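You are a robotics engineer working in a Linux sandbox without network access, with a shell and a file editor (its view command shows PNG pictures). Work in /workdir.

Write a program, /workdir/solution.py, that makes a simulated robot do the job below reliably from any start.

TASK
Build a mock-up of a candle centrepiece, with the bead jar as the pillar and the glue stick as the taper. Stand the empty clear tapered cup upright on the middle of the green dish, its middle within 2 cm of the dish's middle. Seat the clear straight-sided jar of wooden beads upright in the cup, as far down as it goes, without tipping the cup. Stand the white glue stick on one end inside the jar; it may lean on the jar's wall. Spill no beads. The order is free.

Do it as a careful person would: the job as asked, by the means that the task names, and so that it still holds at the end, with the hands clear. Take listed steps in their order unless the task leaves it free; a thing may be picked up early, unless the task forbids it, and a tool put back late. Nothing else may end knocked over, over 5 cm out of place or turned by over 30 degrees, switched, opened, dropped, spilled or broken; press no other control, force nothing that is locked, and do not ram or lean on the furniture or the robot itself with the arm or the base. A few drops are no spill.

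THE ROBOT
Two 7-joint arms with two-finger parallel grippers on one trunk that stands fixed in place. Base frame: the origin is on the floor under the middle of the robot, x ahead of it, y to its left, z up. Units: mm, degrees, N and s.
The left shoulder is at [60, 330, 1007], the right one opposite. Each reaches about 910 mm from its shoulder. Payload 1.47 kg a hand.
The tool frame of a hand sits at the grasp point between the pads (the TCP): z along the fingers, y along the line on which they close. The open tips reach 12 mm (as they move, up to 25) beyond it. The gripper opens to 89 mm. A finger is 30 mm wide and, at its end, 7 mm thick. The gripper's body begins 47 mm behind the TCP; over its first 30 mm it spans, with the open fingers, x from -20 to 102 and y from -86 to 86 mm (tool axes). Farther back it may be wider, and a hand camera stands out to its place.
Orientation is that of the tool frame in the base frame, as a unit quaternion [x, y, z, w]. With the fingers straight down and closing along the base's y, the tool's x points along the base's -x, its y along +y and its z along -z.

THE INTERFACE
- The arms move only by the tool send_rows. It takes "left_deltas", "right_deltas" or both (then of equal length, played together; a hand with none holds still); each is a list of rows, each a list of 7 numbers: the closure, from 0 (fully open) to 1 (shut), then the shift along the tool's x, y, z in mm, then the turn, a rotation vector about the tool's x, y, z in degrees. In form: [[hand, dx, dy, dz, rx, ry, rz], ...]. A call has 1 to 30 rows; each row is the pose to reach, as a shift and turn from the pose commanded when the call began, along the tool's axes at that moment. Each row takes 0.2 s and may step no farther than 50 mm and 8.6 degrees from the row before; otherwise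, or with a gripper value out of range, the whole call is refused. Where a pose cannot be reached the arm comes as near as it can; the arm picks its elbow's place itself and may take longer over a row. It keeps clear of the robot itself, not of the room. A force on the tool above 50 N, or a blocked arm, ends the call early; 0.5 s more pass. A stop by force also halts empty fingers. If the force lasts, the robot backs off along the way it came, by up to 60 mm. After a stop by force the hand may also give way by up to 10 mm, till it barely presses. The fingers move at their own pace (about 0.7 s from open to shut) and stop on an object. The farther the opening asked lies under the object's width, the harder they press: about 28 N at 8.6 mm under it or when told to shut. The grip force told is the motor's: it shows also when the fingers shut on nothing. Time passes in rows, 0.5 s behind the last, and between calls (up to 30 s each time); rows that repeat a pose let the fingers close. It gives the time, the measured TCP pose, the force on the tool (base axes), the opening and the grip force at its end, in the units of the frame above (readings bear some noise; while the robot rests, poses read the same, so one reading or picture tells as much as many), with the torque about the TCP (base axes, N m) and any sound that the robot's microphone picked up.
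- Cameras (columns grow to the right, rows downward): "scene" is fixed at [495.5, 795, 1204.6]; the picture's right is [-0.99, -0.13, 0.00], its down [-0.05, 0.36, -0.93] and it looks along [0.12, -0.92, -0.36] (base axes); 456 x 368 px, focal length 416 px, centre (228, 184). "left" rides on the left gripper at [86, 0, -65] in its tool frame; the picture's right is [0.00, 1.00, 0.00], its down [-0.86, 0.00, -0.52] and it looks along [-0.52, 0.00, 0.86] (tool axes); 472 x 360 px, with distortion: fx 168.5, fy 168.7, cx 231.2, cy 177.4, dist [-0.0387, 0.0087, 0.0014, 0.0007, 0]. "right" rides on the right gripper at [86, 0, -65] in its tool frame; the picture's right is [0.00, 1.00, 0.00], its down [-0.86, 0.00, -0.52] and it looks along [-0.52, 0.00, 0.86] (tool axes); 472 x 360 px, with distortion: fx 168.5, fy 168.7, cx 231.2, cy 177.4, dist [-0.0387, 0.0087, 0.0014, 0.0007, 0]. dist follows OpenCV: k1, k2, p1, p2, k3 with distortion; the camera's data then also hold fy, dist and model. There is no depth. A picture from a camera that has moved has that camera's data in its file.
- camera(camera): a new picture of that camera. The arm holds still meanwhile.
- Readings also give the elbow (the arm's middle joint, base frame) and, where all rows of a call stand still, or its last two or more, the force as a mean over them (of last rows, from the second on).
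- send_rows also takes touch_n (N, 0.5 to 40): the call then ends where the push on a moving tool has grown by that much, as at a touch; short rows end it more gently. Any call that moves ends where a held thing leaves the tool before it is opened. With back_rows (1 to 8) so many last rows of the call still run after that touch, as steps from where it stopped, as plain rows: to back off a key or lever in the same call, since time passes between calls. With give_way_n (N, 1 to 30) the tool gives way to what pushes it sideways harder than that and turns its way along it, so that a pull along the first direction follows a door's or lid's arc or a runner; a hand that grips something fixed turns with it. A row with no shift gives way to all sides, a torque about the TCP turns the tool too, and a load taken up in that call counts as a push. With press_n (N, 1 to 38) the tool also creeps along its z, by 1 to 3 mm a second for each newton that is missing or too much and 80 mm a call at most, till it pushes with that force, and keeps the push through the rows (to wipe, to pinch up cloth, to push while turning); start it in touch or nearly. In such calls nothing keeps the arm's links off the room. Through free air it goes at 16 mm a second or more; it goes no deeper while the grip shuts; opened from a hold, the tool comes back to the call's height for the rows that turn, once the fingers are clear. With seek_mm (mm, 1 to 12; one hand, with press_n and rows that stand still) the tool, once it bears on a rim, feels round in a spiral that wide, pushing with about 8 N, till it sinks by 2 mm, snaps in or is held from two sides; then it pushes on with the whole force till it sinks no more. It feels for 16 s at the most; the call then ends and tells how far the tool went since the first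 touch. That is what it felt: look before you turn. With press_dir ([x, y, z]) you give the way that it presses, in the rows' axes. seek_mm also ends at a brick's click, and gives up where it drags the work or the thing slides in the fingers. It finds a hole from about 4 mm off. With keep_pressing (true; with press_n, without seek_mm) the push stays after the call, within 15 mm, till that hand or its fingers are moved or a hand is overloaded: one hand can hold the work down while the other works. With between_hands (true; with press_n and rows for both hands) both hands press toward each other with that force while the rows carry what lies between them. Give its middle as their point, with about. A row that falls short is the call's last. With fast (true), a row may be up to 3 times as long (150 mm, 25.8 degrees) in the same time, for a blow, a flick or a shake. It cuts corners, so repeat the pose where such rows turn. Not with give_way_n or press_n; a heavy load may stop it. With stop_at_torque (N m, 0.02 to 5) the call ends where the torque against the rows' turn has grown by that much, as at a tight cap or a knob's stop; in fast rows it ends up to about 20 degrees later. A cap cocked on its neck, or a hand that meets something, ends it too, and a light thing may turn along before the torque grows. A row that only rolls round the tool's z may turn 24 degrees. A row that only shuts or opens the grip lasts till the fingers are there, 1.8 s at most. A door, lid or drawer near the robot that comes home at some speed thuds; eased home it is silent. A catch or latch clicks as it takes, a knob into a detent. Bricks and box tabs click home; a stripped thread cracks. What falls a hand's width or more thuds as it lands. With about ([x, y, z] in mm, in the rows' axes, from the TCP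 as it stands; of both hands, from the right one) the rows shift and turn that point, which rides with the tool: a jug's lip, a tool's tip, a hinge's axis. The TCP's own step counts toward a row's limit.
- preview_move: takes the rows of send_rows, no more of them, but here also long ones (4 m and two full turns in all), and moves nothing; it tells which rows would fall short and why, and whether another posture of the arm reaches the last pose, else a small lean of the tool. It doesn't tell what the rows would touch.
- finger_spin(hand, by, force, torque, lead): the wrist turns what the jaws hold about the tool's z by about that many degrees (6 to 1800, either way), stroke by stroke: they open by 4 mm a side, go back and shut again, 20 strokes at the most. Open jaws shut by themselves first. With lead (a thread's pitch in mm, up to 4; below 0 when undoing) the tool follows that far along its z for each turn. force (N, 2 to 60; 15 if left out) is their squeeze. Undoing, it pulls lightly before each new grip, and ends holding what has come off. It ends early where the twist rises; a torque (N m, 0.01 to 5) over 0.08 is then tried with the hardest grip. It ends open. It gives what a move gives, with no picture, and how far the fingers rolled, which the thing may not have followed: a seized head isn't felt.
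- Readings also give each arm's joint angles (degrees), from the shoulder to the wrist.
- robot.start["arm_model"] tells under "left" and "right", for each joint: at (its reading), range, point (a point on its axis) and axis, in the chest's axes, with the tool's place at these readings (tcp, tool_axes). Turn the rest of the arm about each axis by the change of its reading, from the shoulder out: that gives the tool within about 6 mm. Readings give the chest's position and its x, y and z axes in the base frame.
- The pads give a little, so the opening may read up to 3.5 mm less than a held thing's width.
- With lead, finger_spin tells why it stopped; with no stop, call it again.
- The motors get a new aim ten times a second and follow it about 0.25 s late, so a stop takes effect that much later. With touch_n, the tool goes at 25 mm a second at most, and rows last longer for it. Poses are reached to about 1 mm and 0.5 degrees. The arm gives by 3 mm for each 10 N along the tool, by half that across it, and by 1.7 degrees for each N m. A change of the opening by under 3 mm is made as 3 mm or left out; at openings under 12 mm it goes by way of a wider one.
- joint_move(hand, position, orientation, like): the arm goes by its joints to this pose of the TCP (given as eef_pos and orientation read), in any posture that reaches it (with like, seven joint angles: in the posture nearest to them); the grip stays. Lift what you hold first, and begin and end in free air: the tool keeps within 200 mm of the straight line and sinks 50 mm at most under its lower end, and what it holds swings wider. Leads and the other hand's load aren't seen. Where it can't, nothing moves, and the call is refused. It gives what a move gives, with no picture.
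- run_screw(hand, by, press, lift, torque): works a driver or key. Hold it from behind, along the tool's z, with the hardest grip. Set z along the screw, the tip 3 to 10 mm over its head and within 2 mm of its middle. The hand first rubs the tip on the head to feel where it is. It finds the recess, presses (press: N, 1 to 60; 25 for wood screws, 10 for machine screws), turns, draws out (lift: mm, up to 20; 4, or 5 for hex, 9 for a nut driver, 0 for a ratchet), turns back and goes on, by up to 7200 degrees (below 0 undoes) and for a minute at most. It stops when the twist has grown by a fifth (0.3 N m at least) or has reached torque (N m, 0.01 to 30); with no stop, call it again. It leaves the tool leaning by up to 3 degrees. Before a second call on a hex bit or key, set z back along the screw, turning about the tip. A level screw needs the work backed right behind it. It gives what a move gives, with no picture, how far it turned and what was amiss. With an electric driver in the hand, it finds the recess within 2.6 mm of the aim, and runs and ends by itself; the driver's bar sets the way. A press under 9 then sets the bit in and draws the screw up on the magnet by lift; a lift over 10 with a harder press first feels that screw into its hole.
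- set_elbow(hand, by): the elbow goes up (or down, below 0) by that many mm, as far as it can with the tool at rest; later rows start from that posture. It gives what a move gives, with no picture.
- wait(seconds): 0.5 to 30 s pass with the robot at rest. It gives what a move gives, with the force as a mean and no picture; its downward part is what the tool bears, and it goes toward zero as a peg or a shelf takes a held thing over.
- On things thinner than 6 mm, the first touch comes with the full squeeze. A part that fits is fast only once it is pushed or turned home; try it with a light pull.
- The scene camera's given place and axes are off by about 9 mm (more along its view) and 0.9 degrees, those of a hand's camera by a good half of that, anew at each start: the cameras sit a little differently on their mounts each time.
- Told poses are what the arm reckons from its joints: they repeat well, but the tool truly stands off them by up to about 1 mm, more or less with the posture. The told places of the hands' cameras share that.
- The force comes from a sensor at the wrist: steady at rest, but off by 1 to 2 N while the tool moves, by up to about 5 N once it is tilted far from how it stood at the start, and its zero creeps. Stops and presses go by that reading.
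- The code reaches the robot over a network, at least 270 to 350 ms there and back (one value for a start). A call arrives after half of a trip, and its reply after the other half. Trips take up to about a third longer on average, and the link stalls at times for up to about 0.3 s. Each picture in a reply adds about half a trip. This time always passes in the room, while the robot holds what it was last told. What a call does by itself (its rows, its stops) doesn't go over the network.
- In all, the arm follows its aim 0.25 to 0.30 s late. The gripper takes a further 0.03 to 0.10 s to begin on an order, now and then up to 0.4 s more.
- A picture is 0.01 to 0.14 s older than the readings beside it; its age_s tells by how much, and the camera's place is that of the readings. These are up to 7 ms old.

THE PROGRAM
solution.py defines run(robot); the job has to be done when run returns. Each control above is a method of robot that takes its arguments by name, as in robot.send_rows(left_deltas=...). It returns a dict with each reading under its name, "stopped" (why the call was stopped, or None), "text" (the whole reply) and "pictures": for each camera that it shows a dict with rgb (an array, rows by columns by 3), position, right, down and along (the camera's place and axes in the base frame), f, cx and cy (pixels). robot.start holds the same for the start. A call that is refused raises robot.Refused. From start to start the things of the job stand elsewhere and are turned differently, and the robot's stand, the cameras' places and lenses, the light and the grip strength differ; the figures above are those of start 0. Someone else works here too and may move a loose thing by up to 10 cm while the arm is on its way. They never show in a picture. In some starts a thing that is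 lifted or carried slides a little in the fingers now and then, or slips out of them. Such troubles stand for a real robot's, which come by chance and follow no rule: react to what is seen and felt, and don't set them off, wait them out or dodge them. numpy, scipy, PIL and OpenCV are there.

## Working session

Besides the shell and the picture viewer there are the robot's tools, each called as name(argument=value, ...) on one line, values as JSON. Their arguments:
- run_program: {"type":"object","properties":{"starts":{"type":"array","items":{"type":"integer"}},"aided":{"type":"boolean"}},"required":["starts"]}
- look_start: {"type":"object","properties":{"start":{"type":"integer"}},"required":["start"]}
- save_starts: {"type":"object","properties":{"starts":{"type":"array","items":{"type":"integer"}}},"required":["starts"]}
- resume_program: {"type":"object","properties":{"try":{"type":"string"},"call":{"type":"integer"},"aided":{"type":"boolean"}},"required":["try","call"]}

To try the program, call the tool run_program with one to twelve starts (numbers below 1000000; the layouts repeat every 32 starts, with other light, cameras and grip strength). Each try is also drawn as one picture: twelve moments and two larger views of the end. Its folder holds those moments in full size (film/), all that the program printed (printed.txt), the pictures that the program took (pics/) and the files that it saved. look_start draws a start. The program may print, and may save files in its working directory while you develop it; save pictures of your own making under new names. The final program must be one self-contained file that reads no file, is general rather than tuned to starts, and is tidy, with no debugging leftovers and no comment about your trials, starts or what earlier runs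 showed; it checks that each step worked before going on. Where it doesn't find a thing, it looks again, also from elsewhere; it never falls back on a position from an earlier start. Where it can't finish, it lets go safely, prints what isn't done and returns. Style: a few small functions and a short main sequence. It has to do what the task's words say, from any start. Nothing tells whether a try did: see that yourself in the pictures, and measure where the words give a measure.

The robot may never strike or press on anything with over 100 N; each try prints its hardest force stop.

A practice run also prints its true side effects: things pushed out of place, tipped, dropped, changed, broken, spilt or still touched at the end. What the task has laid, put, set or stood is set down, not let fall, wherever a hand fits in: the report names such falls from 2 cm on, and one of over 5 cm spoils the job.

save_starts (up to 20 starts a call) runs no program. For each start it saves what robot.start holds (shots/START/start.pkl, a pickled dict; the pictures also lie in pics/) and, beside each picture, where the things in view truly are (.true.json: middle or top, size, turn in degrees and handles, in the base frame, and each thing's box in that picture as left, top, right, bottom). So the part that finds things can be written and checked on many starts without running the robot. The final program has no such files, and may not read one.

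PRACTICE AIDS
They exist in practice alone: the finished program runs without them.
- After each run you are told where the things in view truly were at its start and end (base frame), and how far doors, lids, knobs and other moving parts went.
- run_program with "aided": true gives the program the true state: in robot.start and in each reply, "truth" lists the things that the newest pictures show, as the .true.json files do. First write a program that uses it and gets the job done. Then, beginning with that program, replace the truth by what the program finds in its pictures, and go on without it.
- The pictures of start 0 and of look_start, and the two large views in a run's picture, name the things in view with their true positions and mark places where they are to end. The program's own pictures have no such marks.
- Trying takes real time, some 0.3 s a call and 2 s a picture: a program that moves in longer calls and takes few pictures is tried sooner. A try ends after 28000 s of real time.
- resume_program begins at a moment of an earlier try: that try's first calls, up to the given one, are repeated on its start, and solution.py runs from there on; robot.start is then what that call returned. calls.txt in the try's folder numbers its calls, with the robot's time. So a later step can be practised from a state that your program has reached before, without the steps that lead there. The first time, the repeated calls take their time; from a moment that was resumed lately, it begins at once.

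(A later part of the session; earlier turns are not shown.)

View /workdir/dev/scenes0.png

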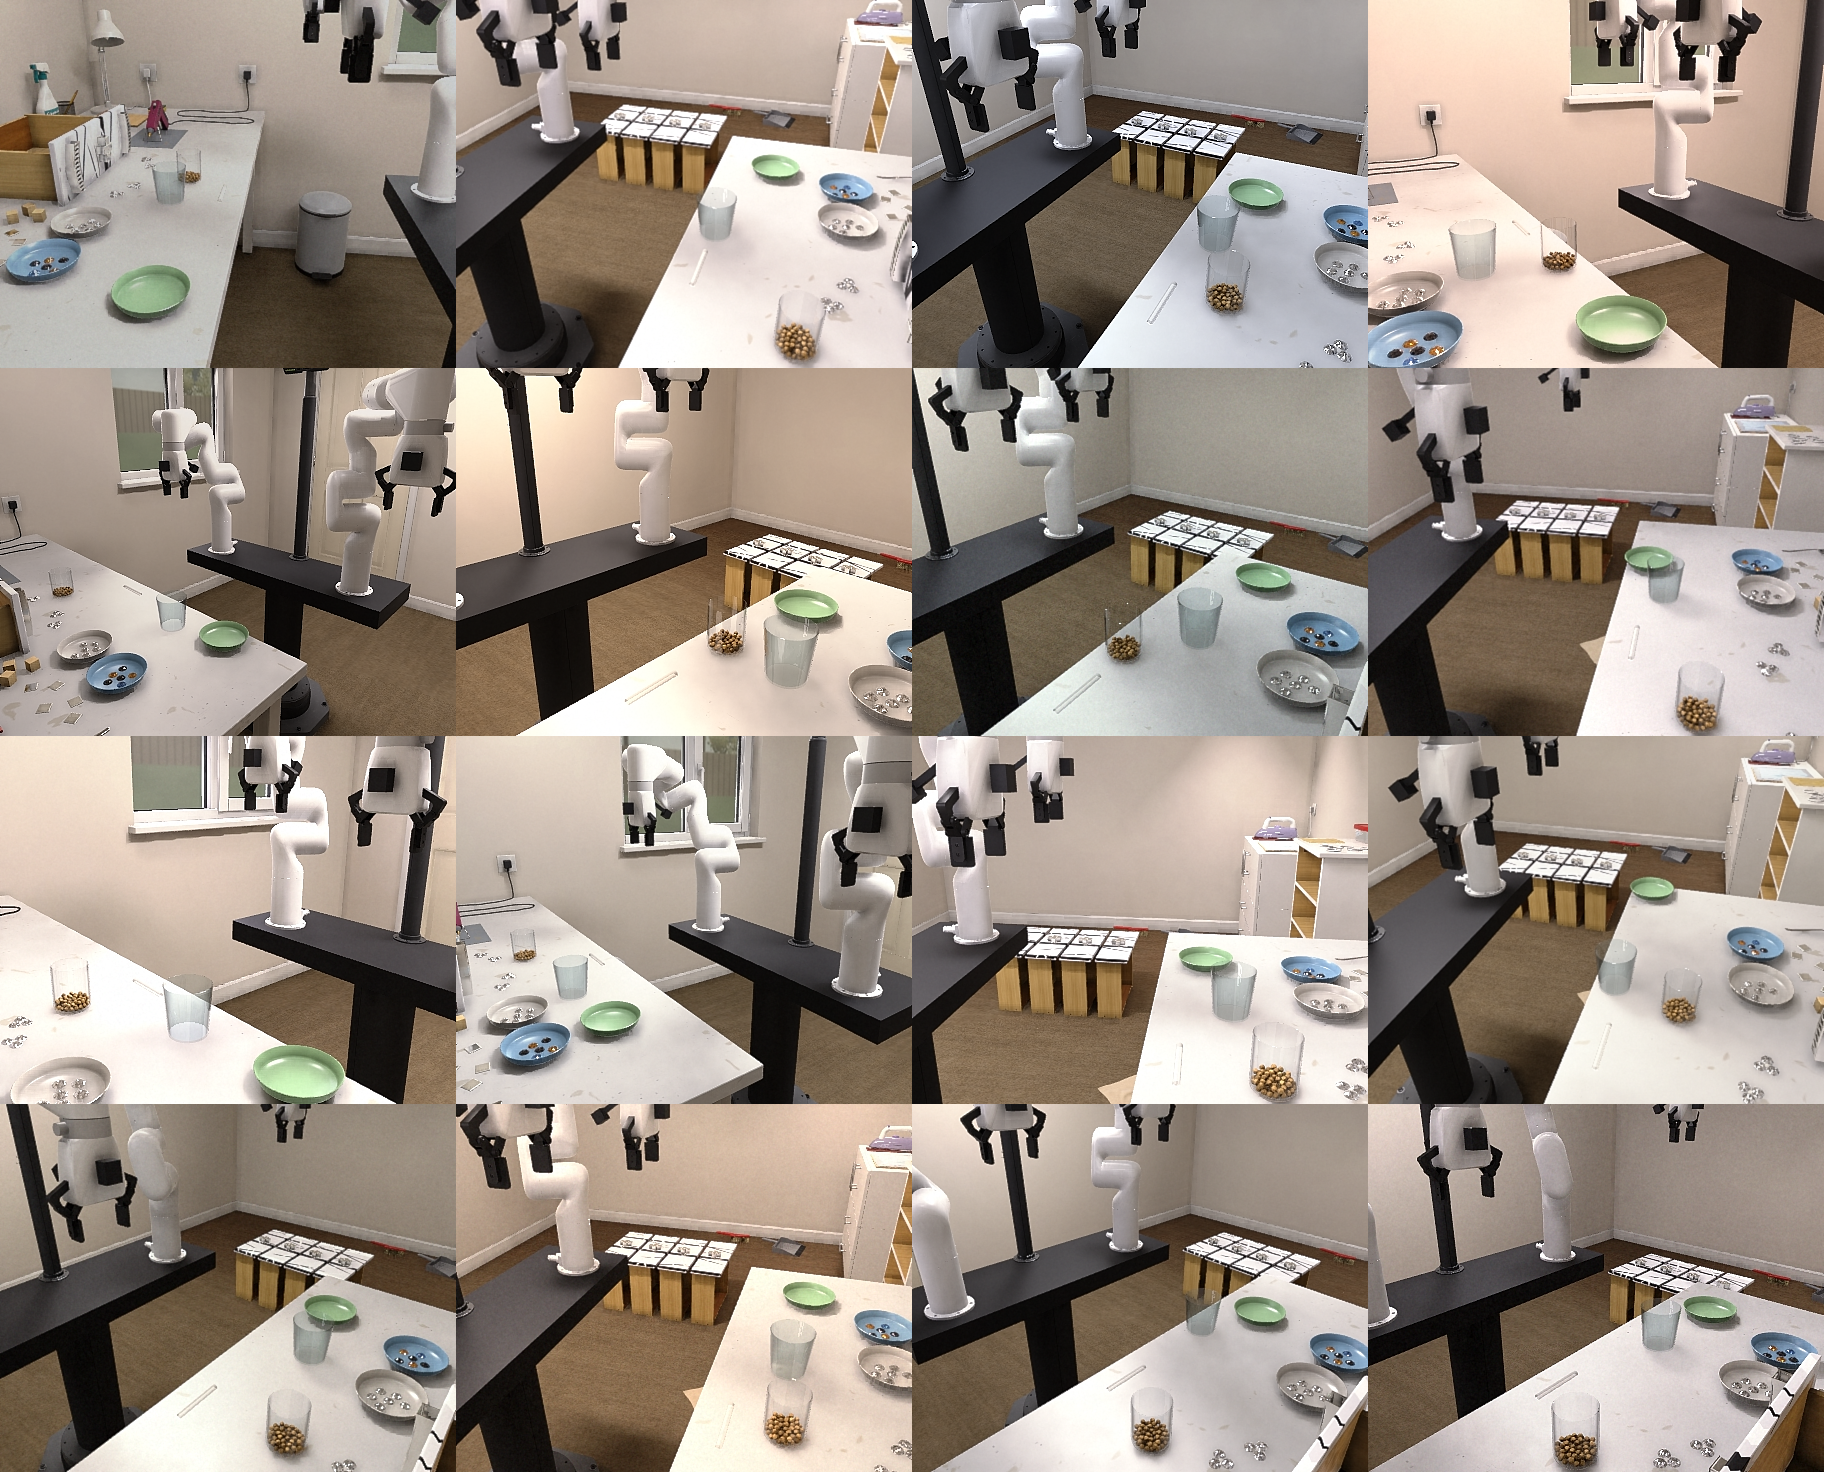

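View /workdir/dev/scenes1.png

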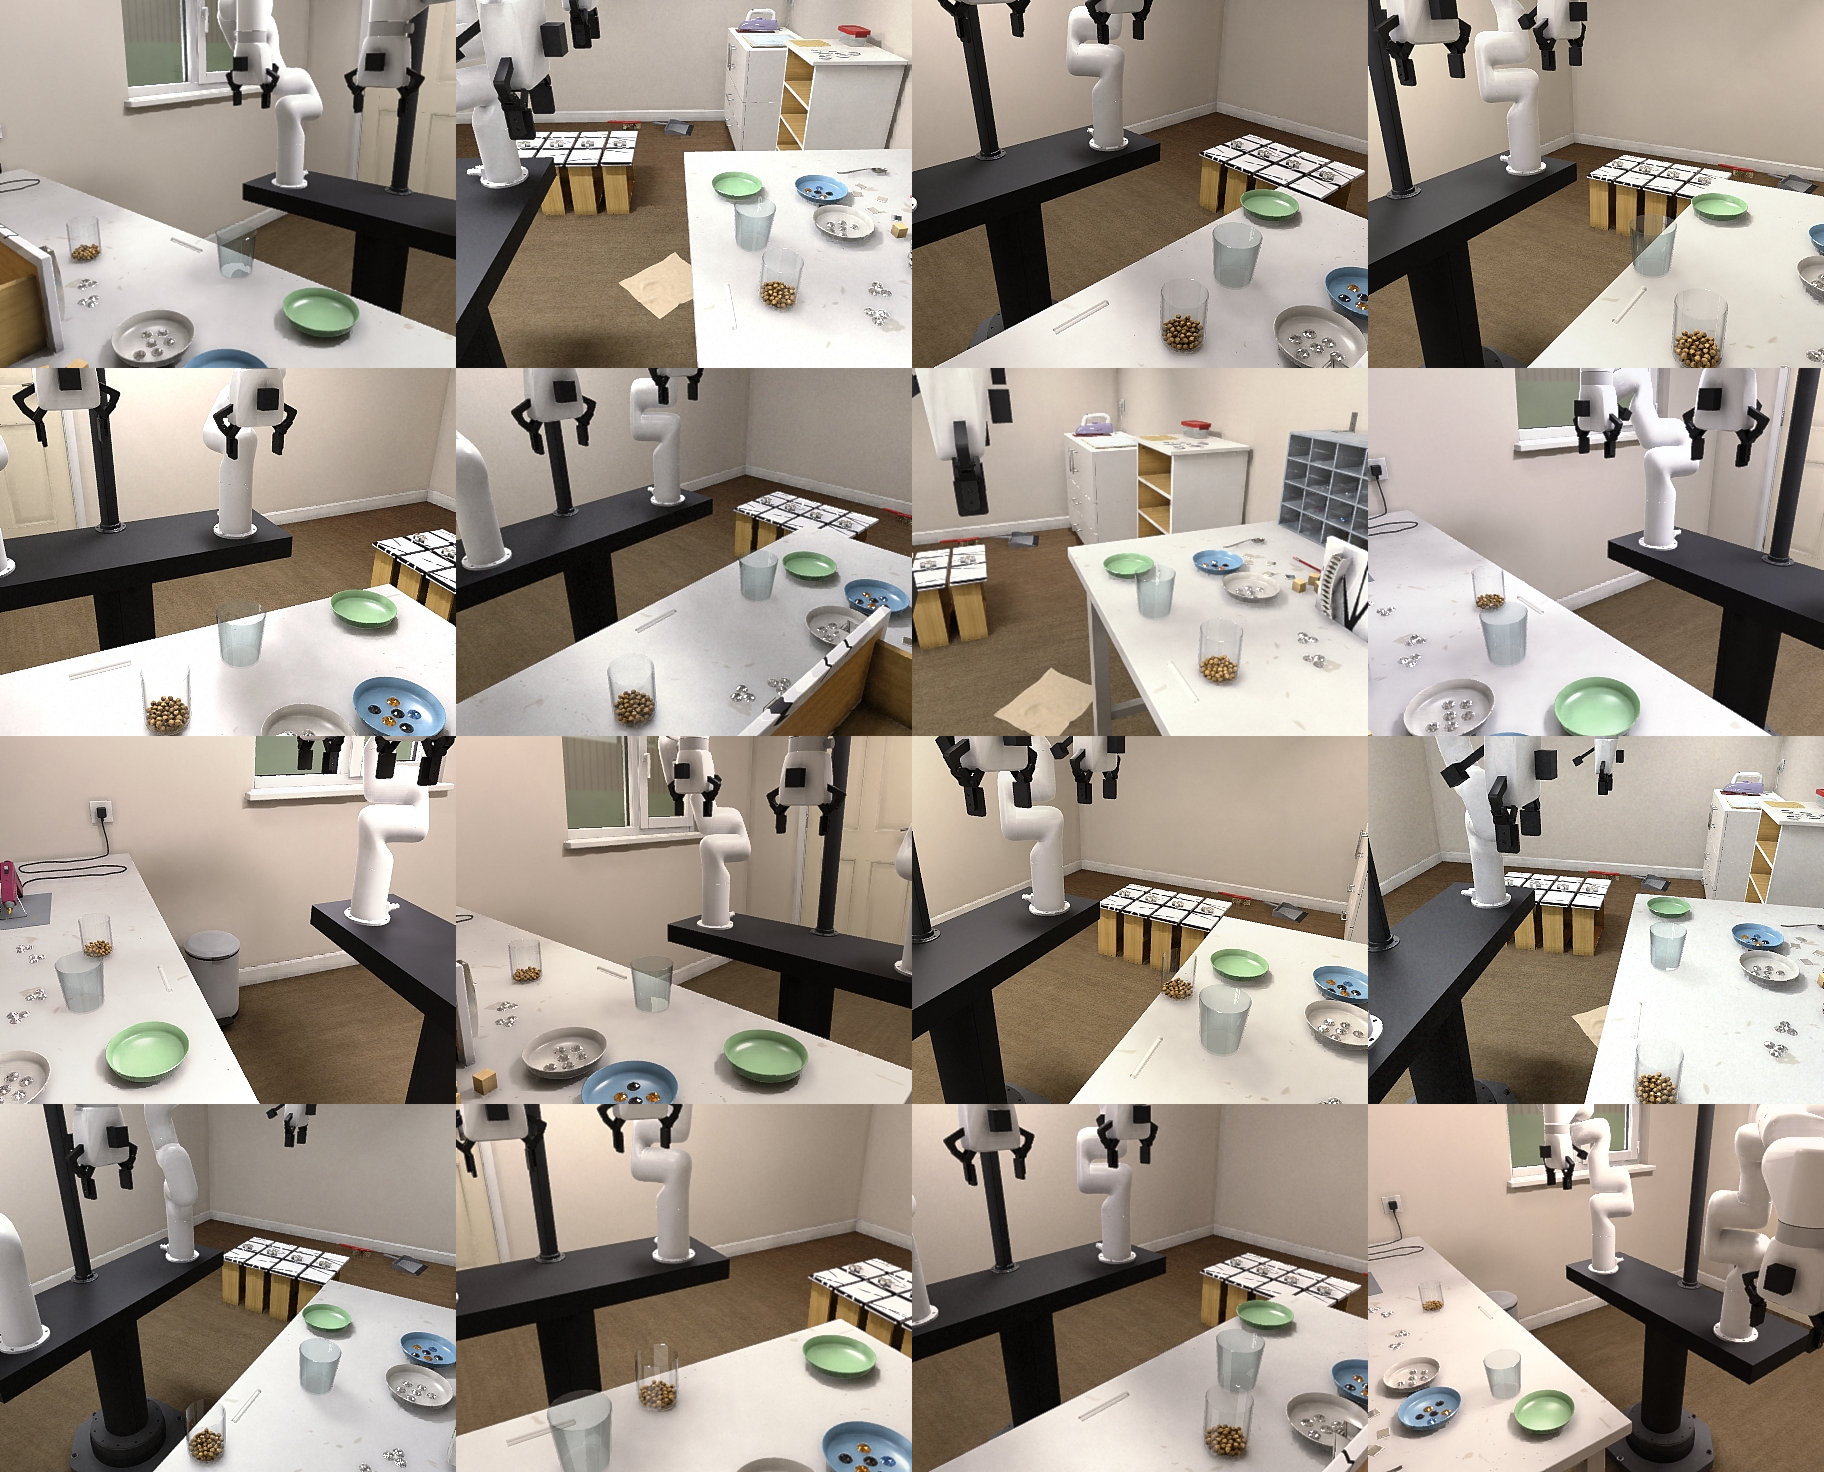

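```bash
cd /workdir; cat > dev/mlib.py <<'E'
import numpy as np, time, pickle
from scipy.spatial.transform import Rotation as Rot
SH={'left':np.array([60,330.,1007]),'right':np.array([60,-330.,1007])}
def frame(az,tilt,roll=0):
    return (Rot.from_euler('ZY',[az,180-tilt],degrees=True)*Rot.from_euler('Z',180+roll,degrees=True))
class Arm:
    def __init__(s,robot,side):
        s.r=robot; s.side=side; s.grip=0.; s.upd(robot.start)
    def upd(s,rep):
        s.rep=rep; s.p=np.array(rep[s.side+'_eef_pos']); s.R=Rot.from_quat(rep[s.side+'_orientation'])
        s.F=np.array(rep[s.side+'_contact_force']); s.open=rep[s.side+'_opening']; s.q=rep[s.side+'_joint angles']; return rep
    def az(s,p): d=np.array(p)[:2]-SH[s.side][:2]; return np.degrees(np.arctan2(d[1],d[0]))
    def go(s,p,R=None,step=40,turn=8,hold=0,**kw):
        R=s.R if R is None else R
        d=s.R.inv().apply(np.array(p)-s.p); w=(s.R.inv()*R).as_rotvec(degrees=True)
        n=int(max(np.linalg.norm(d)/step,np.linalg.norm(w)/turn))+1
        if n+hold>30:
            s.go(s.p+(np.array(p)-s.p)/2,s.R*Rot.from_rotvec(w/2,degrees=True),step,turn,**kw)
            if s.rep['stopped']: return s.rep
            return s.go(p,R,step,turn,hold,**kw)
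        rows=[[s.grip,*(d*min(1,k/n)),*(w*min(1,k/n))] for k in range(1,n+1+hold)]
        rows=[[float(x) for x in r] for r in rows]
        t=time.time()
        s.upd(s.r.send_rows(**{s.side+'_deltas':rows},**kw))
        print(s.side,'go',np.round(p,1),'err',np.round(s.p-p,1),round(np.degrees((s.R.inv()*R).magnitude()),2),'F',s.F,'open',s.open,'q',np.round(s.q).astype(int),s.rep['stopped'],'t',s.rep['t'],'%.1fs'%(time.time()-t))
        return s.rep
    def jaw(s,mm):
        s.grip=float(np.clip(1-mm/88.8,0,1))
        s.upd(s.r.send_rows(**{s.side+'_deltas':[[s.grip,0,0,0,0,0,0]]}))
        print(s.side,'jaw',mm,s.open,s.rep[s.side+'_grasp_force'],s.F)
    def unroll(s):
        a=-s.q[6]
        sg=1
        rows=[[s.grip,0,0,0,0,0,float(sg*a*k/8)] for k in range(1,9)]
        s.upd(s.r.send_rows(**{s.side+'_deltas':rows})); print('unroll',s.q)
    def snap(s,name,cam=None):
        t=time.time()
        rep=s.r.camera(camera=cam or s.side)
        rep=dict(rep); rep['pictures']={k:dict(v) for k,v in rep['pictures'].items()}
        pickle.dump(rep,open(name+'.pkl','wb')); print('snap',name,'%.1fs'%(time.time()-t)); return rep
def truth(rep):
    return {t['name']:t for t in rep['truth']}
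E
python3 -c "
import sys; sys.path.insert(0,'dev')
from mlib import *
print(frame(0,45).as_matrix().round(2)); print(frame(0,0,180).as_quat().round(2))
import pickle
d=pickle.load(open('shots/0/start.pkl','rb')); print(d['arm_model']['left']['axis'][6])
"
cat dev/mlib.py > solution.py; cat >> solution.py <<'E'
def run(robot):
    print(robot.start['truth'])
    print([m for m in dir(robot) if not m.startswith('_')])
    L=Arm(robot,'left'); R=Arm(robot,'right')
    r=robot.preview_move(right_deltas=[[0,-200,0,0,0,0,0],[0,-600,0,0,0,0,0]])
    print({k:v for k,v in r.items() if k!='pictures'})
    t=time.time()
    r=robot.send_rows(right_deltas=[[0,0,0,0,0,0,10]]*1 if False else [[0,0,0,0,0,0,8]])
    print(time.time()-t, r['text'], list(r.keys()), list(r['pictures'].keys()), r.get('truth'))
    t=time.time()
    r=robot.camera(camera='right')
    print(time.time()-t, r['text'], list(r.keys()), list(r['pictures'].keys()))
E
```

```text
[[ 0.71  0.    0.71]
 [ 0.   -1.    0.  ]
 [ 0.71  0.   -0.71]]
[ 0. -1.  0. -0.]
[-0.0002, 0.0001, 1.0]
```

run_program(starts=[0], aided=true)

```text
start 0: the program ran to its end; ended at 2 s after 3 calls; force stops 0; side effects: none; picture: runs/003_start0/film.png
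truly, at the start (base frame, mm): rinsing cup middle [755.0, -150.0, 805.0], turned 82.0 degrees; green dish middle [683.0, 239.0, 773.0], turned -112.0 degrees; bead jar middle [737.0, -289.0, 803.0], turned 48.0 degrees; glue stick middle [630.0, -200.0, 765.0], turned 0.0 degrees
truly, at the end (base frame, mm): rinsing cup middle [755.0, -150.0, 805.0], turned 82.0 degrees; green dish middle [683.0, 239.0, 773.0], turned -112.0 degrees; bead jar middle [737.0, -289.0, 803.0], turned 48.0 degrees; glue stick middle [630.0, -200.0, 765.0], turned 0.0 degrees
.0 mm and 0.0 degrees; no clear posture reaches the last pose from here)', 'truth': [{'name': 'rinsing cup', 'centre': [755.0, -150.0, 805.0], 'size': [84.0, 82.0, 90.0], 'yaw': 82.0, 'tilt': 0, 'foot_top_z': [760.0, 850.0]}, {'name': 'green dish', 'centre': [683.0, 239.0, 773.0], 'size': [128.0, 125.0, 25.0], 'yaw': -112.0, 'tilt': 0, 'foot_top_z': [760.0, 785.0]}, {'name': 'bead jar', 'centre': [737.0, -289.0, 803.0], 'size': [68.0, 68.0, 85.0], 'yaw': 48.0, 'tilt': 0, 'foot_top_z': [760.0, 845.0]}, {'name': 'glue stick', 'centre': [630.0, -200.0, 765.0], 'size': [11.0, 11.0, 100.0], 'yaw': 0.0, 'tilt': 90, 'foot_top_z': [759.0, 772.0]}]}
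1.28000807762146 t: 1.3
left_eef_pos: [379.4, 98.8, 1115.9]
left_orientation: [0.0, 1.0, 0.0, 0.0]
left_contact_force: [-0.3, -0.1, 0.1]
left_moment: [0.01, -0.04, 0.0]
left_opening: 88.8
left_grasp_force: 0.0
left_joint angles: [38.8, -15.6, -2.4, 108.5, -0.6, 87.0, -143.5]
left_elbow: [40.0, 349.0, 1303.1]
right_eef_pos: [431.6, -245.1, 1150.2]
right_orientation: [0.07, 0.998, 0.0, 0.0]
right_contact_force: [0.1, -0.4, 0.0]
right_moment: [0.05, 0.01, 0.0]
right_opening: 88.8
right_grasp_force: 0.1
right_joint angles: [85.0, -32.1, -49.2, 102.4, -24.0, 99.0, -135.5]
right_elbow: [88.9, -459.9, 1272.9]
right joints allow a turn about the tool's z of: [330.0, -80.0]
chest position: [0.1, -0.0, 1007.0]
chest axes: [[1.0, 0.0, 0.0], [0.0, 1.0, 0.0], [0.0, 0.0, 1.0]] ['stopped', 'text', 't', 'left_eef_pos', 'left_orientation', 'left_contact_force', 'left_moment', 'left_opening', 'left_grasp_force', 'left_joint angles', 'left_elbow', 'right_eef_pos', 'right_orientation', 'right_contact_force', 'right_moment', 'right_opening', 'right_grasp_force', 'right_joint angles', 'right_elbow', "right joints allow a turn about the tool's z of", 'chest position', 'chest axes', 'truth', 'pictures'] [] [{'name': 'rinsing cup', 'centre': [755.0, -150.0, 805.0], 'size': [84.0, 82.0, 90.0], 'yaw': 82.0, 'tilt': 0, 'foot_top_z': [760.0, 850.0]}, {'name': 'green dish', 'centre': [683.0, 239.0, 773.0], 'size': [128.0, 125.0, 25.0], 'yaw': -112.0, 'tilt': 0, 'foot_top_z': [760.0, 785.0]}, {'name': 'bead jar', 'centre': [737.0, -289.0, 803.0], 'size': [68.0, 68.0, 85.0], 'yaw': 48.0, 'tilt': 0, 'foot_top_z': [760.0, 845.0]}, {'name': 'glue stick', 'centre': [630.0, -200.0, 765.0], 'size': [11.0, 11.0, 100.0], 'yaw': 0.0, 'tilt': 90, 'foot_top_z': [759.0, 772.0]}]
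1.4919612407684326 taken ['stopped', 'text', 'taken', 'truth', 'pictures'] ['right']
```

```bash
cd /workdir; ls -R runs | head -40; head -c 2500 runs/003_start0/printed.txt | tail -c 1900; cat runs/003_start0/calls.txt
```

```text
runs:
003_start0

runs/003_start0:
calls.txt
film
film.png
pics
printed.txt
solution.py

runs/003_start0/film:
00_0s.png
01_0s.png
02_0s.png
03_0s.png
04_0s.png
05_0s.png
06_2s.png
07_2s.png
08_2s.png
09_2s.png
10_2s.png
11_2s.png

runs/003_start0/pics:
000_left.json
000_left.png
000_right.json
000_right.png
000_scene.json
000_scene.png
003_right.json
003_right.png
e, 'text': 'right hand would fall short: row 2 (row 2: joint 1 at its end (1 is at the shoulder); short by 382.0 mm and 0.0 degrees; no clear posture reaches the last pose from here)', 'right hand would fall short': 'row 2 (row 2: joint 1 at its end (1 is at the shoulder); short by 382.0 mm and 0.0 degrees; no clear posture reaches the last pose from here)', 'truth': [{'name': 'rinsing cup', 'centre': [755.0, -150.0, 805.0], 'size': [84.0, 82.0, 90.0], 'yaw': 82.0, 'tilt': 0, 'foot_top_z': [760.0, 850.0]}, {'name': 'green dish', 'centre': [683.0, 239.0, 773.0], 'size': [128.0, 125.0, 25.0], 'yaw': -112.0, 'tilt': 0, 'foot_top_z': [760.0, 785.0]}, {'name': 'bead jar', 'centre': [737.0, -289.0, 803.0], 'size': [68.0, 68.0, 85.0], 'yaw': 48.0, 'tilt': 0, 'foot_top_z': [760.0, 845.0]}, {'name': 'glue stick', 'centre': [630.0, -200.0, 765.0], 'size': [11.0, 11.0, 100.0], 'yaw': 0.0, 'tilt': 90, 'foot_top_z': [759.0, 772.0]}]}
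1.28000807762146 t: 1.3
left_eef_pos: [379.4, 98.8, 1115.9]
left_orientation: [0.0, 1.0, 0.0, 0.0]
left_contact_force: [-0.3, -0.1, 0.1]
left_moment: [0.01, -0.04, 0.0]
left_opening: 88.8
left_grasp_force: 0.0
left_joint angles: [38.8, -15.6, -2.4, 108.5, -0.6, 87.0, -143.5]
left_elbow: [40.0, 349.0, 1303.1]
right_eef_pos: [431.6, -245.1, 1150.2]
right_orientation: [0.07, 0.998, 0.0, 0.0]
right_contact_force: [0.1, -0.4, 0.0]
right_moment: [0.05, 0.01, 0.0]
right_opening: 88.8
right_grasp_force: 0.1
right_joint angles: [85.0, -32.1, -49.2, 102.4, -24.0, 99.0, -135.5]
right_elbow: [88.9, -459.9, 1272.9]
right joints allow a turn about the tool's z of: [330.0, -80.0]
chest position: [0.1, -0.0, 1007.0]
chest axes: [[1.0, 0.0, 0.0], [0.0, 1.0, 0.0], [0.0, 0.0, 1.0]] ['stopped', 'text', 't', 'left_eef_pos', 'left_orientation', 'left_contact_force', 'left_moment', 'left_opening', 'left_grasp_force', 'left_joint angles', 'left_elbow', 'right_eef_pos', 'righ1 0.2 s preview_move
2 1.3 s send_rows
3 1.6 s camera
```

```bash
cd /workdir; cat dev/mlib.py > solution.py; cat >> solution.py <<'E'
Z=np.array([0,0,1.])
def tr(robot,A):
    T=truth(A.rep); 
    for k,t in T.items(): print('   ',k,t['centre'],t['tilt'],t['foot_top_z'])
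    return T
def run(robot):
    T=truth(robot.start)
    cup=np.array(T['rinsing cup']['centre']); jar=np.array(T['bead jar']['centre']); dish=np.array(T['green dish']['centre']); st=np.array(T['glue stick']['centre'])
    L=Arm(robot,'left'); R=Arm(robot,'right')
    L.unroll(); R.unroll()
    L.go([600,200,1050],frame(L.az([600,200]),30)); L.snap('l_survey')
    R.go([600,-250,1050],frame(R.az([600,-250]),30)); R.snap('r_survey')
    R.go([480,-350,1050],frame(0,30))
    # cup
    F=frame(L.az(cup),45); z=F.apply(Z)
    g=np.r_[cup[:2],835]
    L.go(g-z*80+Z*40,F); L.snap('l_cup0')
    L.go(g-z*70,F); L.snap('l_cup1')
    L.go(g,F,touch_n=4); L.snap('l_cup2')
    L.jaw(76); L.snap('l_cup3')
    L.go(g+Z*45,F,hold=3); L.snap('l_cup4'); tr(robot,L)
    F2=frame(L.az(dish),45); d=np.r_[dish[:2],835]
    L.go(d+Z*45,F2,step=25,hold=3); L.snap('l_cup5');L.snap('s_cup5','scene')
    L.go(d-Z*3,F2,touch_n=3); L.snap('l_cup6'); tr(robot,L)
    L.jaw(88.8); L.go(L.p-F2.apply(Z)*70,F2,step=15); L.snap('l_cup7'); L.go(L.p+Z*80,F2); L.snap('l_cup8'); tr(robot,L)
    # jar
    F=frame(L.az(jar),45); z=F.apply(Z)
    g=np.r_[jar[:2],833]
    L.go(g-z*80+Z*60,F); L.snap('l_jar0')
    L.go(g-z*70,F); L.snap('l_jar1')
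    L.go(g,F,touch_n=4); L.snap('l_jar2')
    L.jaw(60); L.snap('l_jar3')
    L.go(g+Z*115,F,hold=3); L.snap('l_jar4'); tr(robot,L)
    d=np.r_[dish[:2],833]
    L.go(d+Z*115-F2.apply([0,1,0])*-90,F2,step=25,hold=3); L.snap('l_jar5')
    L.go(d+Z*115,F2,step=25,hold=3); L.snap('l_jar6');L.snap('s_jar6','scene')
    L.go(d+Z*20,F2,touch_n=4); L.snap('l_jar7');L.snap('s_jar7','scene'); tr(robot,L)
    L.jaw(88.8); L.go(L.p-F2.apply(Z)*70,F2,step=15); L.snap('l_jar8'); L.go(L.p+Z*60,F2); L.snap('l_jar9'); tr(robot,L)
    L.go([450,400,1080],frame(10,30))
    # stick
    R.go([620,-220,900],frame(0,30)); R.snap('r_st0')
    F=frame(90,0)
    g=np.array([st[0],st[1]+35,785])
    R.go(g+Z*80,F); R.snap('r_st1')
    R.jaw(40)
    R.go(g+Z*20,F); R.snap('r_st2')
    R.jaw(20)
    R.go(g-Z*15,F,touch_n=3); R.snap('r_st3')
    R.go(R.p+Z*2,F)
    R.jaw(3); R.snap('r_st4')
    R.go(R.p+Z*60,F,hold=3); R.snap('r_st5'); tr(robot,R)
    F2=frame(R.az(dish),90)
    R.go([560,-50,1050],frame(R.az(dish),45))
    d=np.r_[dish[:2],1000]-F2.apply(Z)*19
    R.go(d,F2); R.snap('r_st6'); R.snap('s_st6','scene'); R.snap('l_st6','left'); tr(robot,R)
    R.go(d-Z*75,F2,touch_n=4,hold=3); R.snap('r_st7'); R.snap('s_st7','scene'); tr(robot,R)
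    R.jaw(30); R.go(R.p-F2.apply(Z)*60,F2,step=15); R.snap('r_st8'); tr(robot,R)
E
```

```text
(no output)
```

run_program(starts=[2], aided=true)

```text
start 2: the program ran to its end; ended at 85 s after 77 calls; force stops 0; side effects: none; picture: runs/004_start2/film.png
truly, at the start (base frame, mm): rinsing cup middle [655.0, 2.0, 805.0], turned 141.0 degrees; green dish middle [686.0, 205.0, 773.0], turned -90.0 degrees; bead jar middle [721.0, -144.0, 803.0], turned 126.0 degrees; glue stick middle [630.0, -200.0, 765.0], turned 0.0 degrees
truly, at the end (base frame, mm): rinsing cup middle [655.0, 2.0, 805.0], turned 141.0 degrees; green dish middle [686.0, 205.0, 773.0], turned -90.0 degrees; bead jar middle [722.0, -144.0, 803.0], turned 126.0 degrees; glue stick middle [680.0, 218.0, 780.0], turned 25.0 degrees; black gem middle [882.0, 155.0, 767.0], turned 67.0 degrees; orange gem middle [880.0, 192.0, 767.0], turned 91.0 degrees; black gem middle [902.0, 181.0, 767.0], turned -136.0 degrees; blue dish middle [905.0, 175.0, 773.0], turned -90.0 degrees; orange gem middle [909.0, 159.0, 767.0], turned -83.0 degrees; clear gem middle [886.0, 38.0, 767.0], turned 154.0 degrees; clear gem middle [878.0, 13.0, 767.0], turned -137.0 degrees; blue gem middle [913.0, 202.0, 767.0], turned -90.0 degrees; black gem middle [929.0, 173.0, 767.0], turned 165.0 degrees; white dish middle [905.0, 25.0, 773.0], turned -90.0 degrees; clear gem middle [914.0, 43.0, 767.0], turned -67.0 degrees; clear gem middle [907.0, 21.0, 767.0], turned -133.0 degrees
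.0] 91 [818.0, 832.0]
    gem cluster [912.0, -446.0, 763.0] 0 [760.0, 766.0]
    clear gem [935.0, 27.0, 767.0] 0 [764.0, 769.0]
    white dish [905.0, 25.0, 773.0] 0 [760.0, 785.0]
    black gem [882.0, 155.0, 767.0] 0 [764.0, 769.0]
right go [ 560  -50 1050] err [-1.1  0.   0.5] 0.27 F [-0.1  0.   0. ] open 10.8 q [ 13  -6  17 129  36  15 -41] None t 69.0 3.9s
right go [ 671.6  192.7 1000. ] err [-0.3  0.5 -0.9] 0.28 F [ 0.1 -0.1 -0.1] open 10.8 q [ 12  69  55  82   0 -48 -50] None t 73.0 5.9s
snap r_st6 1.4s
snap s_st6 1.0s
snap l_st6 1.2s
    rinsing cup [655.0, 2.0, 805.0] 0 [760.0, 850.0]
    green dish [686.0, 205.0, 773.0] 0 [760.0, 785.0]
    bead jar [722.0, -144.0, 803.0] 0 [760.0, 845.0]
    glue stick [688.0, 208.0, 964.0] 180 [914.0, 1014.0]
    orange gem [909.0, 159.0, 767.0] 0 [764.0, 769.0]
    black gem [929.0, 173.0, 767.0] 0 [764.0, 769.0]
    blue dish [905.0, 175.0, 773.0] 0 [760.0, 785.0]
    blue gem [913.0, 202.0, 767.0] 0 [764.0, 769.0]
    clear gem [907.0, 21.0, 767.0] 0 [764.0, 769.0]
    white dish [905.0, 25.0, 773.0] 0 [760.0, 785.0]
right go [671.6 192.7 925. ] err [ 1.3 -0.6  0.2] 0.38 F [ 0.2  0.  -0.1] open 10.8 q [ 13  80  54  78 -10 -50 -47] None t 79.8 6.3s
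snap r_st7 1.8s
snap s_st7 1.0s
    rinsing cup [655.0, 2.0, 805.0] 0 [760.0, 850.0]
    green dish [686.0, 205.0, 773.0] 0 [760.0, 785.0]
    bead jar [722.0, -144.0, 803.0] 0 [760.0, 845.0]
    glue stick [690.0, 207.0, 890.0] 179 [840.0, 940.0]
    orange gem [909.0, 159.0, 767.0] 0 [764.0, 769.0]
    black gem [929.0, 173.0, 767.0] 0 [764.0, 769.0]
    blue dish [905.0, 175.0, 773.0] 0 [760.0, 785.0]
    blue gem [913.0, 202.0, 767.0] 0 [764.0, 769.0]
    clear gem [907.0, 21.0, 767.0] 0 [764.0, 769.0]
    white dish [905.0, 25.0, 773.0] 0 [760.0, 785.0]
right jaw 30 30.0 0.0 [ 0.2  0.  -0.2]
right go [627.4 153.5 925.9] err [-0.2 -0.2 -0.3] 0.04 F [0.3 0.1 0. ] open 30.0 q [  6  73  54  97  -9 -61 -47] None t 84.0 1.8s
snap r_st8 1.1s
    rinsing cup [655.0, 2.0, 805.0] 0 [760.0, 850.0]
    green dish [686.0, 205.0, 773.0] 0 [760.0, 785.0]
    bead jar [722.0, -144.0, 803.0] 0 [760.0, 845.0]
    glue stick [680.0, 218.0, 780.0] 103 [763.0, 798.0]
    black gem [929.0, 173.0, 767.0] 0 [764.0, 769.0]
    orange gem [909.0, 159.0, 767.0] 0 [764.0, 769.0]
    blue dish [905.0, 175.0, 773.0] 0 [760.0, 785.0]
    clear gem [907.0, 21.0, 767.0] 0 [764.0, 769.0]
    blue gem [913.0, 202.0, 767.0] 0 [764.0, 769.0]
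    white dish [905.0, 25.0, 773.0] 0 [760.0, 785.0]
```

```bash
cd /workdir; grep -v -e '^    ' -e '^snap' runs/004_start2/printed.txt | cut -c1-170; ls runs/004_start2
```

```text
unroll [173.2, -95.5, -22.8, 105.0, -69.0, 155.8, -175.3]
unroll [41.5, -28.8, -20.8, 122.6, -9.7, 84.9, -16.8]
left go [ 600  200 1050] err [-234.5  -59.9   53.4] 93.89 F [ 0.  -0.1 -0.3] open 88.8 q [ 173  -96  -23  105  -69  156 -175] None t 6.0 1.3s
right go [ 600 -250 1050] err [ 0.3 -0.2  1.2] 0.26 F [0.  0.1 0. ] open 88.8 q [ 34  -8 -25 123  -6  35   4] None t 8.6 2.4s
right go [ 480 -350 1050] err [-0.4  0.4 -1.4] 0.31 F [ 0.1  0.2 -0.2] open 88.8 q [ 23 -36 -24 145 -22  40  13] None t 10.9 2.5s
left go [605.5  29.3 931.6] err [-239.9  110.8  171.7] 111.9 F [ 0.6 -0.3 -0.1] open 88.8 q [ 173  -96  -23  105  -69  156 -175] None t 12.0 1.5s
left go [611.7  25.9 884.5] err [-246.1  114.2  218.8] 111.9 F [ 0.6 -0.3  0. ] open 88.8 q [ 173  -96  -23  105  -69  156 -175] None t 13.6 1.4s
left go [655.   2. 835.] err [-289.4  138.1  268.3] 111.9 F [ 0.6 -0.1 -0.2] open 88.8 q [ 173  -96  -23  105  -69  156 -175] None t 15.2 1.2s
left jaw 76 75.9 0.1 [ 0.4 -0.2 -0.1]
left go [655.   2. 880.] err [-289.4  138.1  223.3] 111.9 F [ 0.5 -0.2  0. ] open 75.9 q [ 173  -96  -23  105  -69  156 -175] None t 18.5 1.7s
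left go [686. 205. 880.] err [-320.5  -64.9  223.3] 96.54 F [ 0.6 -0.1  0. ] open 75.9 q [ 173  -96  -23  105  -69  156 -175] None t 20.1 1.5s
left go [686. 205. 832.] err [-320.4  -64.9  271.3] 96.54 F [ 0.5 -0.3  0. ] open 75.9 q [ 173  -96  -23  105  -69  156 -175] None t 22.2 1.3s
left jaw 88.8 88.8 0.1 [ 0.5 -0.2  0. ]
left go [ 317.1  149.8 1152.8] err [ 48.5  -9.7 -49.5] 96.54 F [ 0.6 -0.3 -0.1] open 88.8 q [ 173  -96  -23  105  -69  156 -175] None t 25.6 1.3s
left go [ 365.6  140.1 1183.3] err [  0.   0. -80.] 96.54 F [ 0.5 -0.2  0. ] open 88.8 q [ 173  -96  -23  105  -69  156 -175] None t 27.2 1.3s
left go [ 675.  -111.   949.6] err [-309.4  251.1  153.7] 117.94 F [ 0.5 -0.1  0. ] open 88.8 q [ 173  -96  -23  105  -69  156 -175] None t 28.8 1.6s
left go [ 680.8 -115.2  882.5] err [-315.2  255.3  220.8] 117.94 F [ 0.5 -0.2  0. ] open 88.8 q [ 173  -96  -23  105  -69  156 -175] None t 30.3 1.6s
left go [ 721. -144.  833.] err [-355.4  284.1  270.3] 117.94 F [ 0.5 -0.2  0. ] open 88.8 q [ 173  -96  -23  105  -69  156 -175] None t 31.9 1.4s
left jaw 60 60.0 0.0 [ 0.6 -0.3 -0.1]
left go [ 721. -144.  948.] err [-355.4  284.1  155.3] 117.94 F [ 0.5 -0.2  0. ] open 60.0 q [ 173  -96  -23  105  -69  156 -175] None t 35.2 1.6s
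left go [668.4 116.7 948. ] err [-302.8   23.4  155.3] 96.54 F [ 0.5 -0.2  0.1] open 60.0 q [ 173  -96  -23  105  -69  156 -175] None t 36.9 1.5s
left go [686. 205. 948.] err [-320.4  -64.9  155.3] 96.54 F [ 0.5 -0.3  0. ] open 60.0 q [ 173  -96  -23  105  -69  156 -175] None t 38.4 1.8s
left go [686. 205. 853.] err [-320.4  -64.9  250.3] 96.54 F [ 0.6 -0.2  0. ] open 60.0 q [ 173  -96  -23  105  -69  156 -175] None t 40.5 1.2s
left jaw 88.8 88.8 0.1 [ 0.6 -0.2 -0.1]
left go [ 317.1  149.8 1152.8] err [ 48.5  -9.7 -49.5] 96.54 F [ 0.5 -0.3  0.1] open 88.8 q [ 173  -96  -23  105  -69  156 -175] None t 44.0 1.4s
left go [ 365.6  140.1 1163.3] err [  0.   0. -60.] 96.54 F [ 0.4 -0.1  0.1] open 88.8 q [ 173  -96  -23  105  -69  156 -175] None t 45.6 1.8s
left go [ 450  400 1080] err [ -84.4 -259.9   23.3] 72.25 F [ 0.4 -0.2  0.1] open 88.8 q [ 173  -96  -23  105  -69  156 -175] None t 47.2 1.3s
right go [ 620 -220  900] err [ 0.4 -0.1  0.2] 0.21 F [-0.1  0.   0.3] open 88.8 q [ 30  10 -19 129 -14  12  25] None t 49.5 2.9s
right go [ 630. -165.  865.] err [-0.3  0.2  0.9] 0.2 F [-0.3 -0.4  0.2] open 88.8 q [ 10  29   7  94  -4  57 -71] None t 53.2 3.8s
right jaw 40 39.6 0.0 [-0.5 -0.2  0.3]
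right go [ 630. -165.  805.] err [-0.2  0.8 -0.2] 0.18 F [-1.8  0.2  3. ] open 39.6 q [ 12  34   5  97  -4  49 -72] None t 56.6 1.6s
right jaw 20 19.5 0.2 [ 0.  -0.1  0.2]
right go [ 630. -165.  770.] err [ 0.1 -0.2 15.2] 0.16 F [ 0.  -0.3  0.7] open 19.5 q [ 12  36   5  97  -4  46 -72] stopped in row 1 (right hand): the force on the tool c
right go [ 630.1 -165.2  787.2] err [-0.3  0.3  0.1] 0.51 F [-0.1 -0.4  0. ] open 19.5 q [ 12  36   5  97  -4  47 -71] None t 62.0 1.5s
right jaw 3 10.8 17.3 [-0.1 -0.3  0.1]
right go [ 630.  -164.7  847.4] err [ 0.  -0.6 -0.2] 0.16 F [ 0.1 -0.2 -0.1] open 10.8 q [ 11  31   6  95  -3  54 -72] None t 65.7 2.9s
right go [ 560  -50 1050] err [-1.1  0.   0.5] 0.27 F [-0.1  0.   0. ] open 10.8 q [ 13  -6  17 129  36  15 -41] None t 69.0 3.9s
right go [ 671.6  192.7 1000. ] err [-0.3  0.5 -0.9] 0.28 F [ 0.1 -0.1 -0.1] open 10.8 q [ 12  69  55  82   0 -48 -50] None t 73.0 5.9s
right go [671.6 192.7 925. ] err [ 1.3 -0.6  0.2] 0.38 F [ 0.2  0.  -0.1] open 10.8 q [ 13  80  54  78 -10 -50 -47] None t 79.8 6.3s
right jaw 30 30.0 0.0 [ 0.2  0.  -0.2]
right go [627.4 153.5 925.9] err [-0.2 -0.2 -0.3] 0.04 F [0.3 0.1 0. ] open 30.0 q [  6  73  54  97  -9 -61 -47] None t 84.0 1.8s
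calls.txt
film
film.png
l_cup0.pkl
l_cup1.pkl
l_cup2.pkl
l_cup3.pkl
l_cup4.pkl
l_cup5.pkl
l_cup6.pkl
l_cup7.pkl
l_cup8.pkl
l_jar0.pkl
l_jar1.pkl
l_jar2.pkl
l_jar3.pkl
l_jar4.pkl
l_jar5.pkl
l_jar6.pkl
l_jar7.pkl
l_jar8.pkl
l_jar9.pkl
l_st6.pkl
l_survey.pkl
pics
printed.txt
r_st0.pkl
r_st1.pkl
r_st2.pkl
r_st3.pkl
r_st4.pkl
r_st5.pkl
r_st6.pkl
r_st7.pkl
r_st8.pkl
r_survey.pkl
s_cup5.pkl
s_jar6.pkl
s_jar7.pkl
s_st6.pkl
s_st7.pkl
solution.py
```

View /workdir/runs/004_start2/film.png

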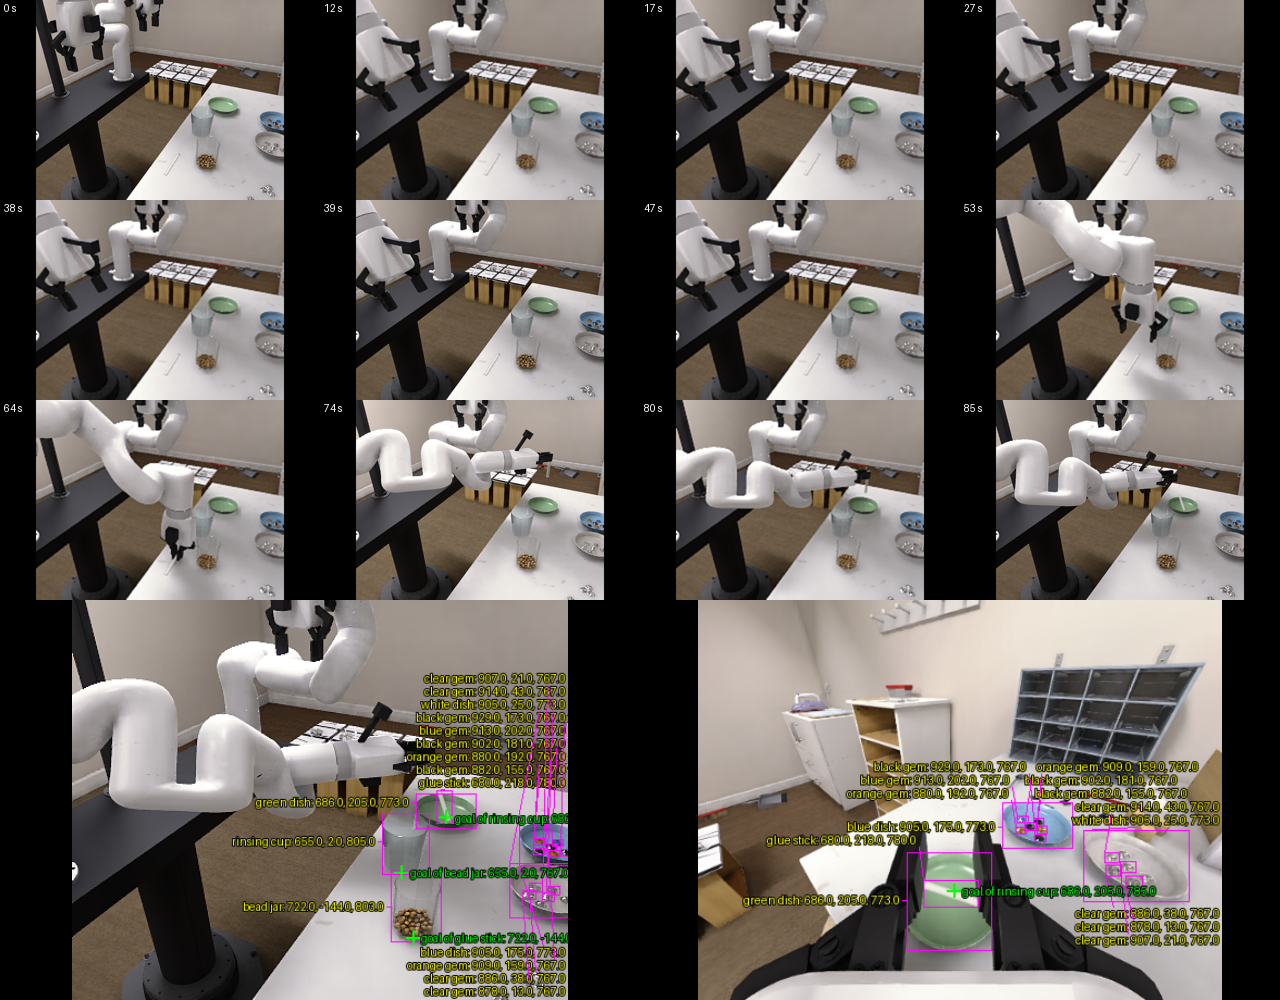

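```bash
cd /workdir; python3 - <<'E'
import re
for f in ['dev/mlib.py','solution.py']:
    s=open(f).read()
    s=s.replace("sg=1\n","m=s.r.start['arm_model'][s.side]; sg=np.sign(np.dot(m['axis'][6],m['tool_axes'][2]))\n")
    s=s.replace("for k,t in T.items(): print('   ',k,t['centre'],t['tilt'],t['foot_top_z'])","print('   T',[(k[:5],t['centre'],t['tilt'],t['foot_top_z']) for k,t in T.items() if k in ('rinsing cup','bead jar','glue stick')])")
    s=s.replace("; print('snap',name,'%.1fs'%(time.time()-t))","")
    s=s.replace("rep=dict(rep); rep['pictures']","rep=dict(rep); rep['arm']=(s.p,s.R.as_quat(),s.open); rep['pictures']")
    open(f,'w').write(s)
E
cat > dev/mont.py <<'E'
import sys,pickle,numpy as np,cv2
def load(f):
    r=pickle.load(open(f,'rb')); return list(r['pictures'].values())[0],r
if __name__=='__main__':
    out,cols,sc=sys.argv[1],int(sys.argv[2]),float(sys.argv[3]); ims=[]
    for f in sys.argv[4:]:
        im=load(f)[0]['rgb'] if f.endswith('pkl') else cv2.imread(f)[...,::-1]
        c=np.zeros((368,472,3),np.uint8); c[:im.shape[0],:im.shape[1]]=im
        c=cv2.resize(c,None,fx=sc,fy=sc,interpolation=cv2.INTER_CUBIC)
        cv2.putText(c,f.split('/')[-1][:-4],(5,15),0,.5,(255,0,0),1); ims.append(c)
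    while len(ims)%cols: ims.append(ims[0]*0)
    cv2.imwrite(out,np.vstack([np.hstack(ims[i:i+cols]) for i in range(0,len(ims),cols)])[...,::-1])
E
```

```text
(no output)
```

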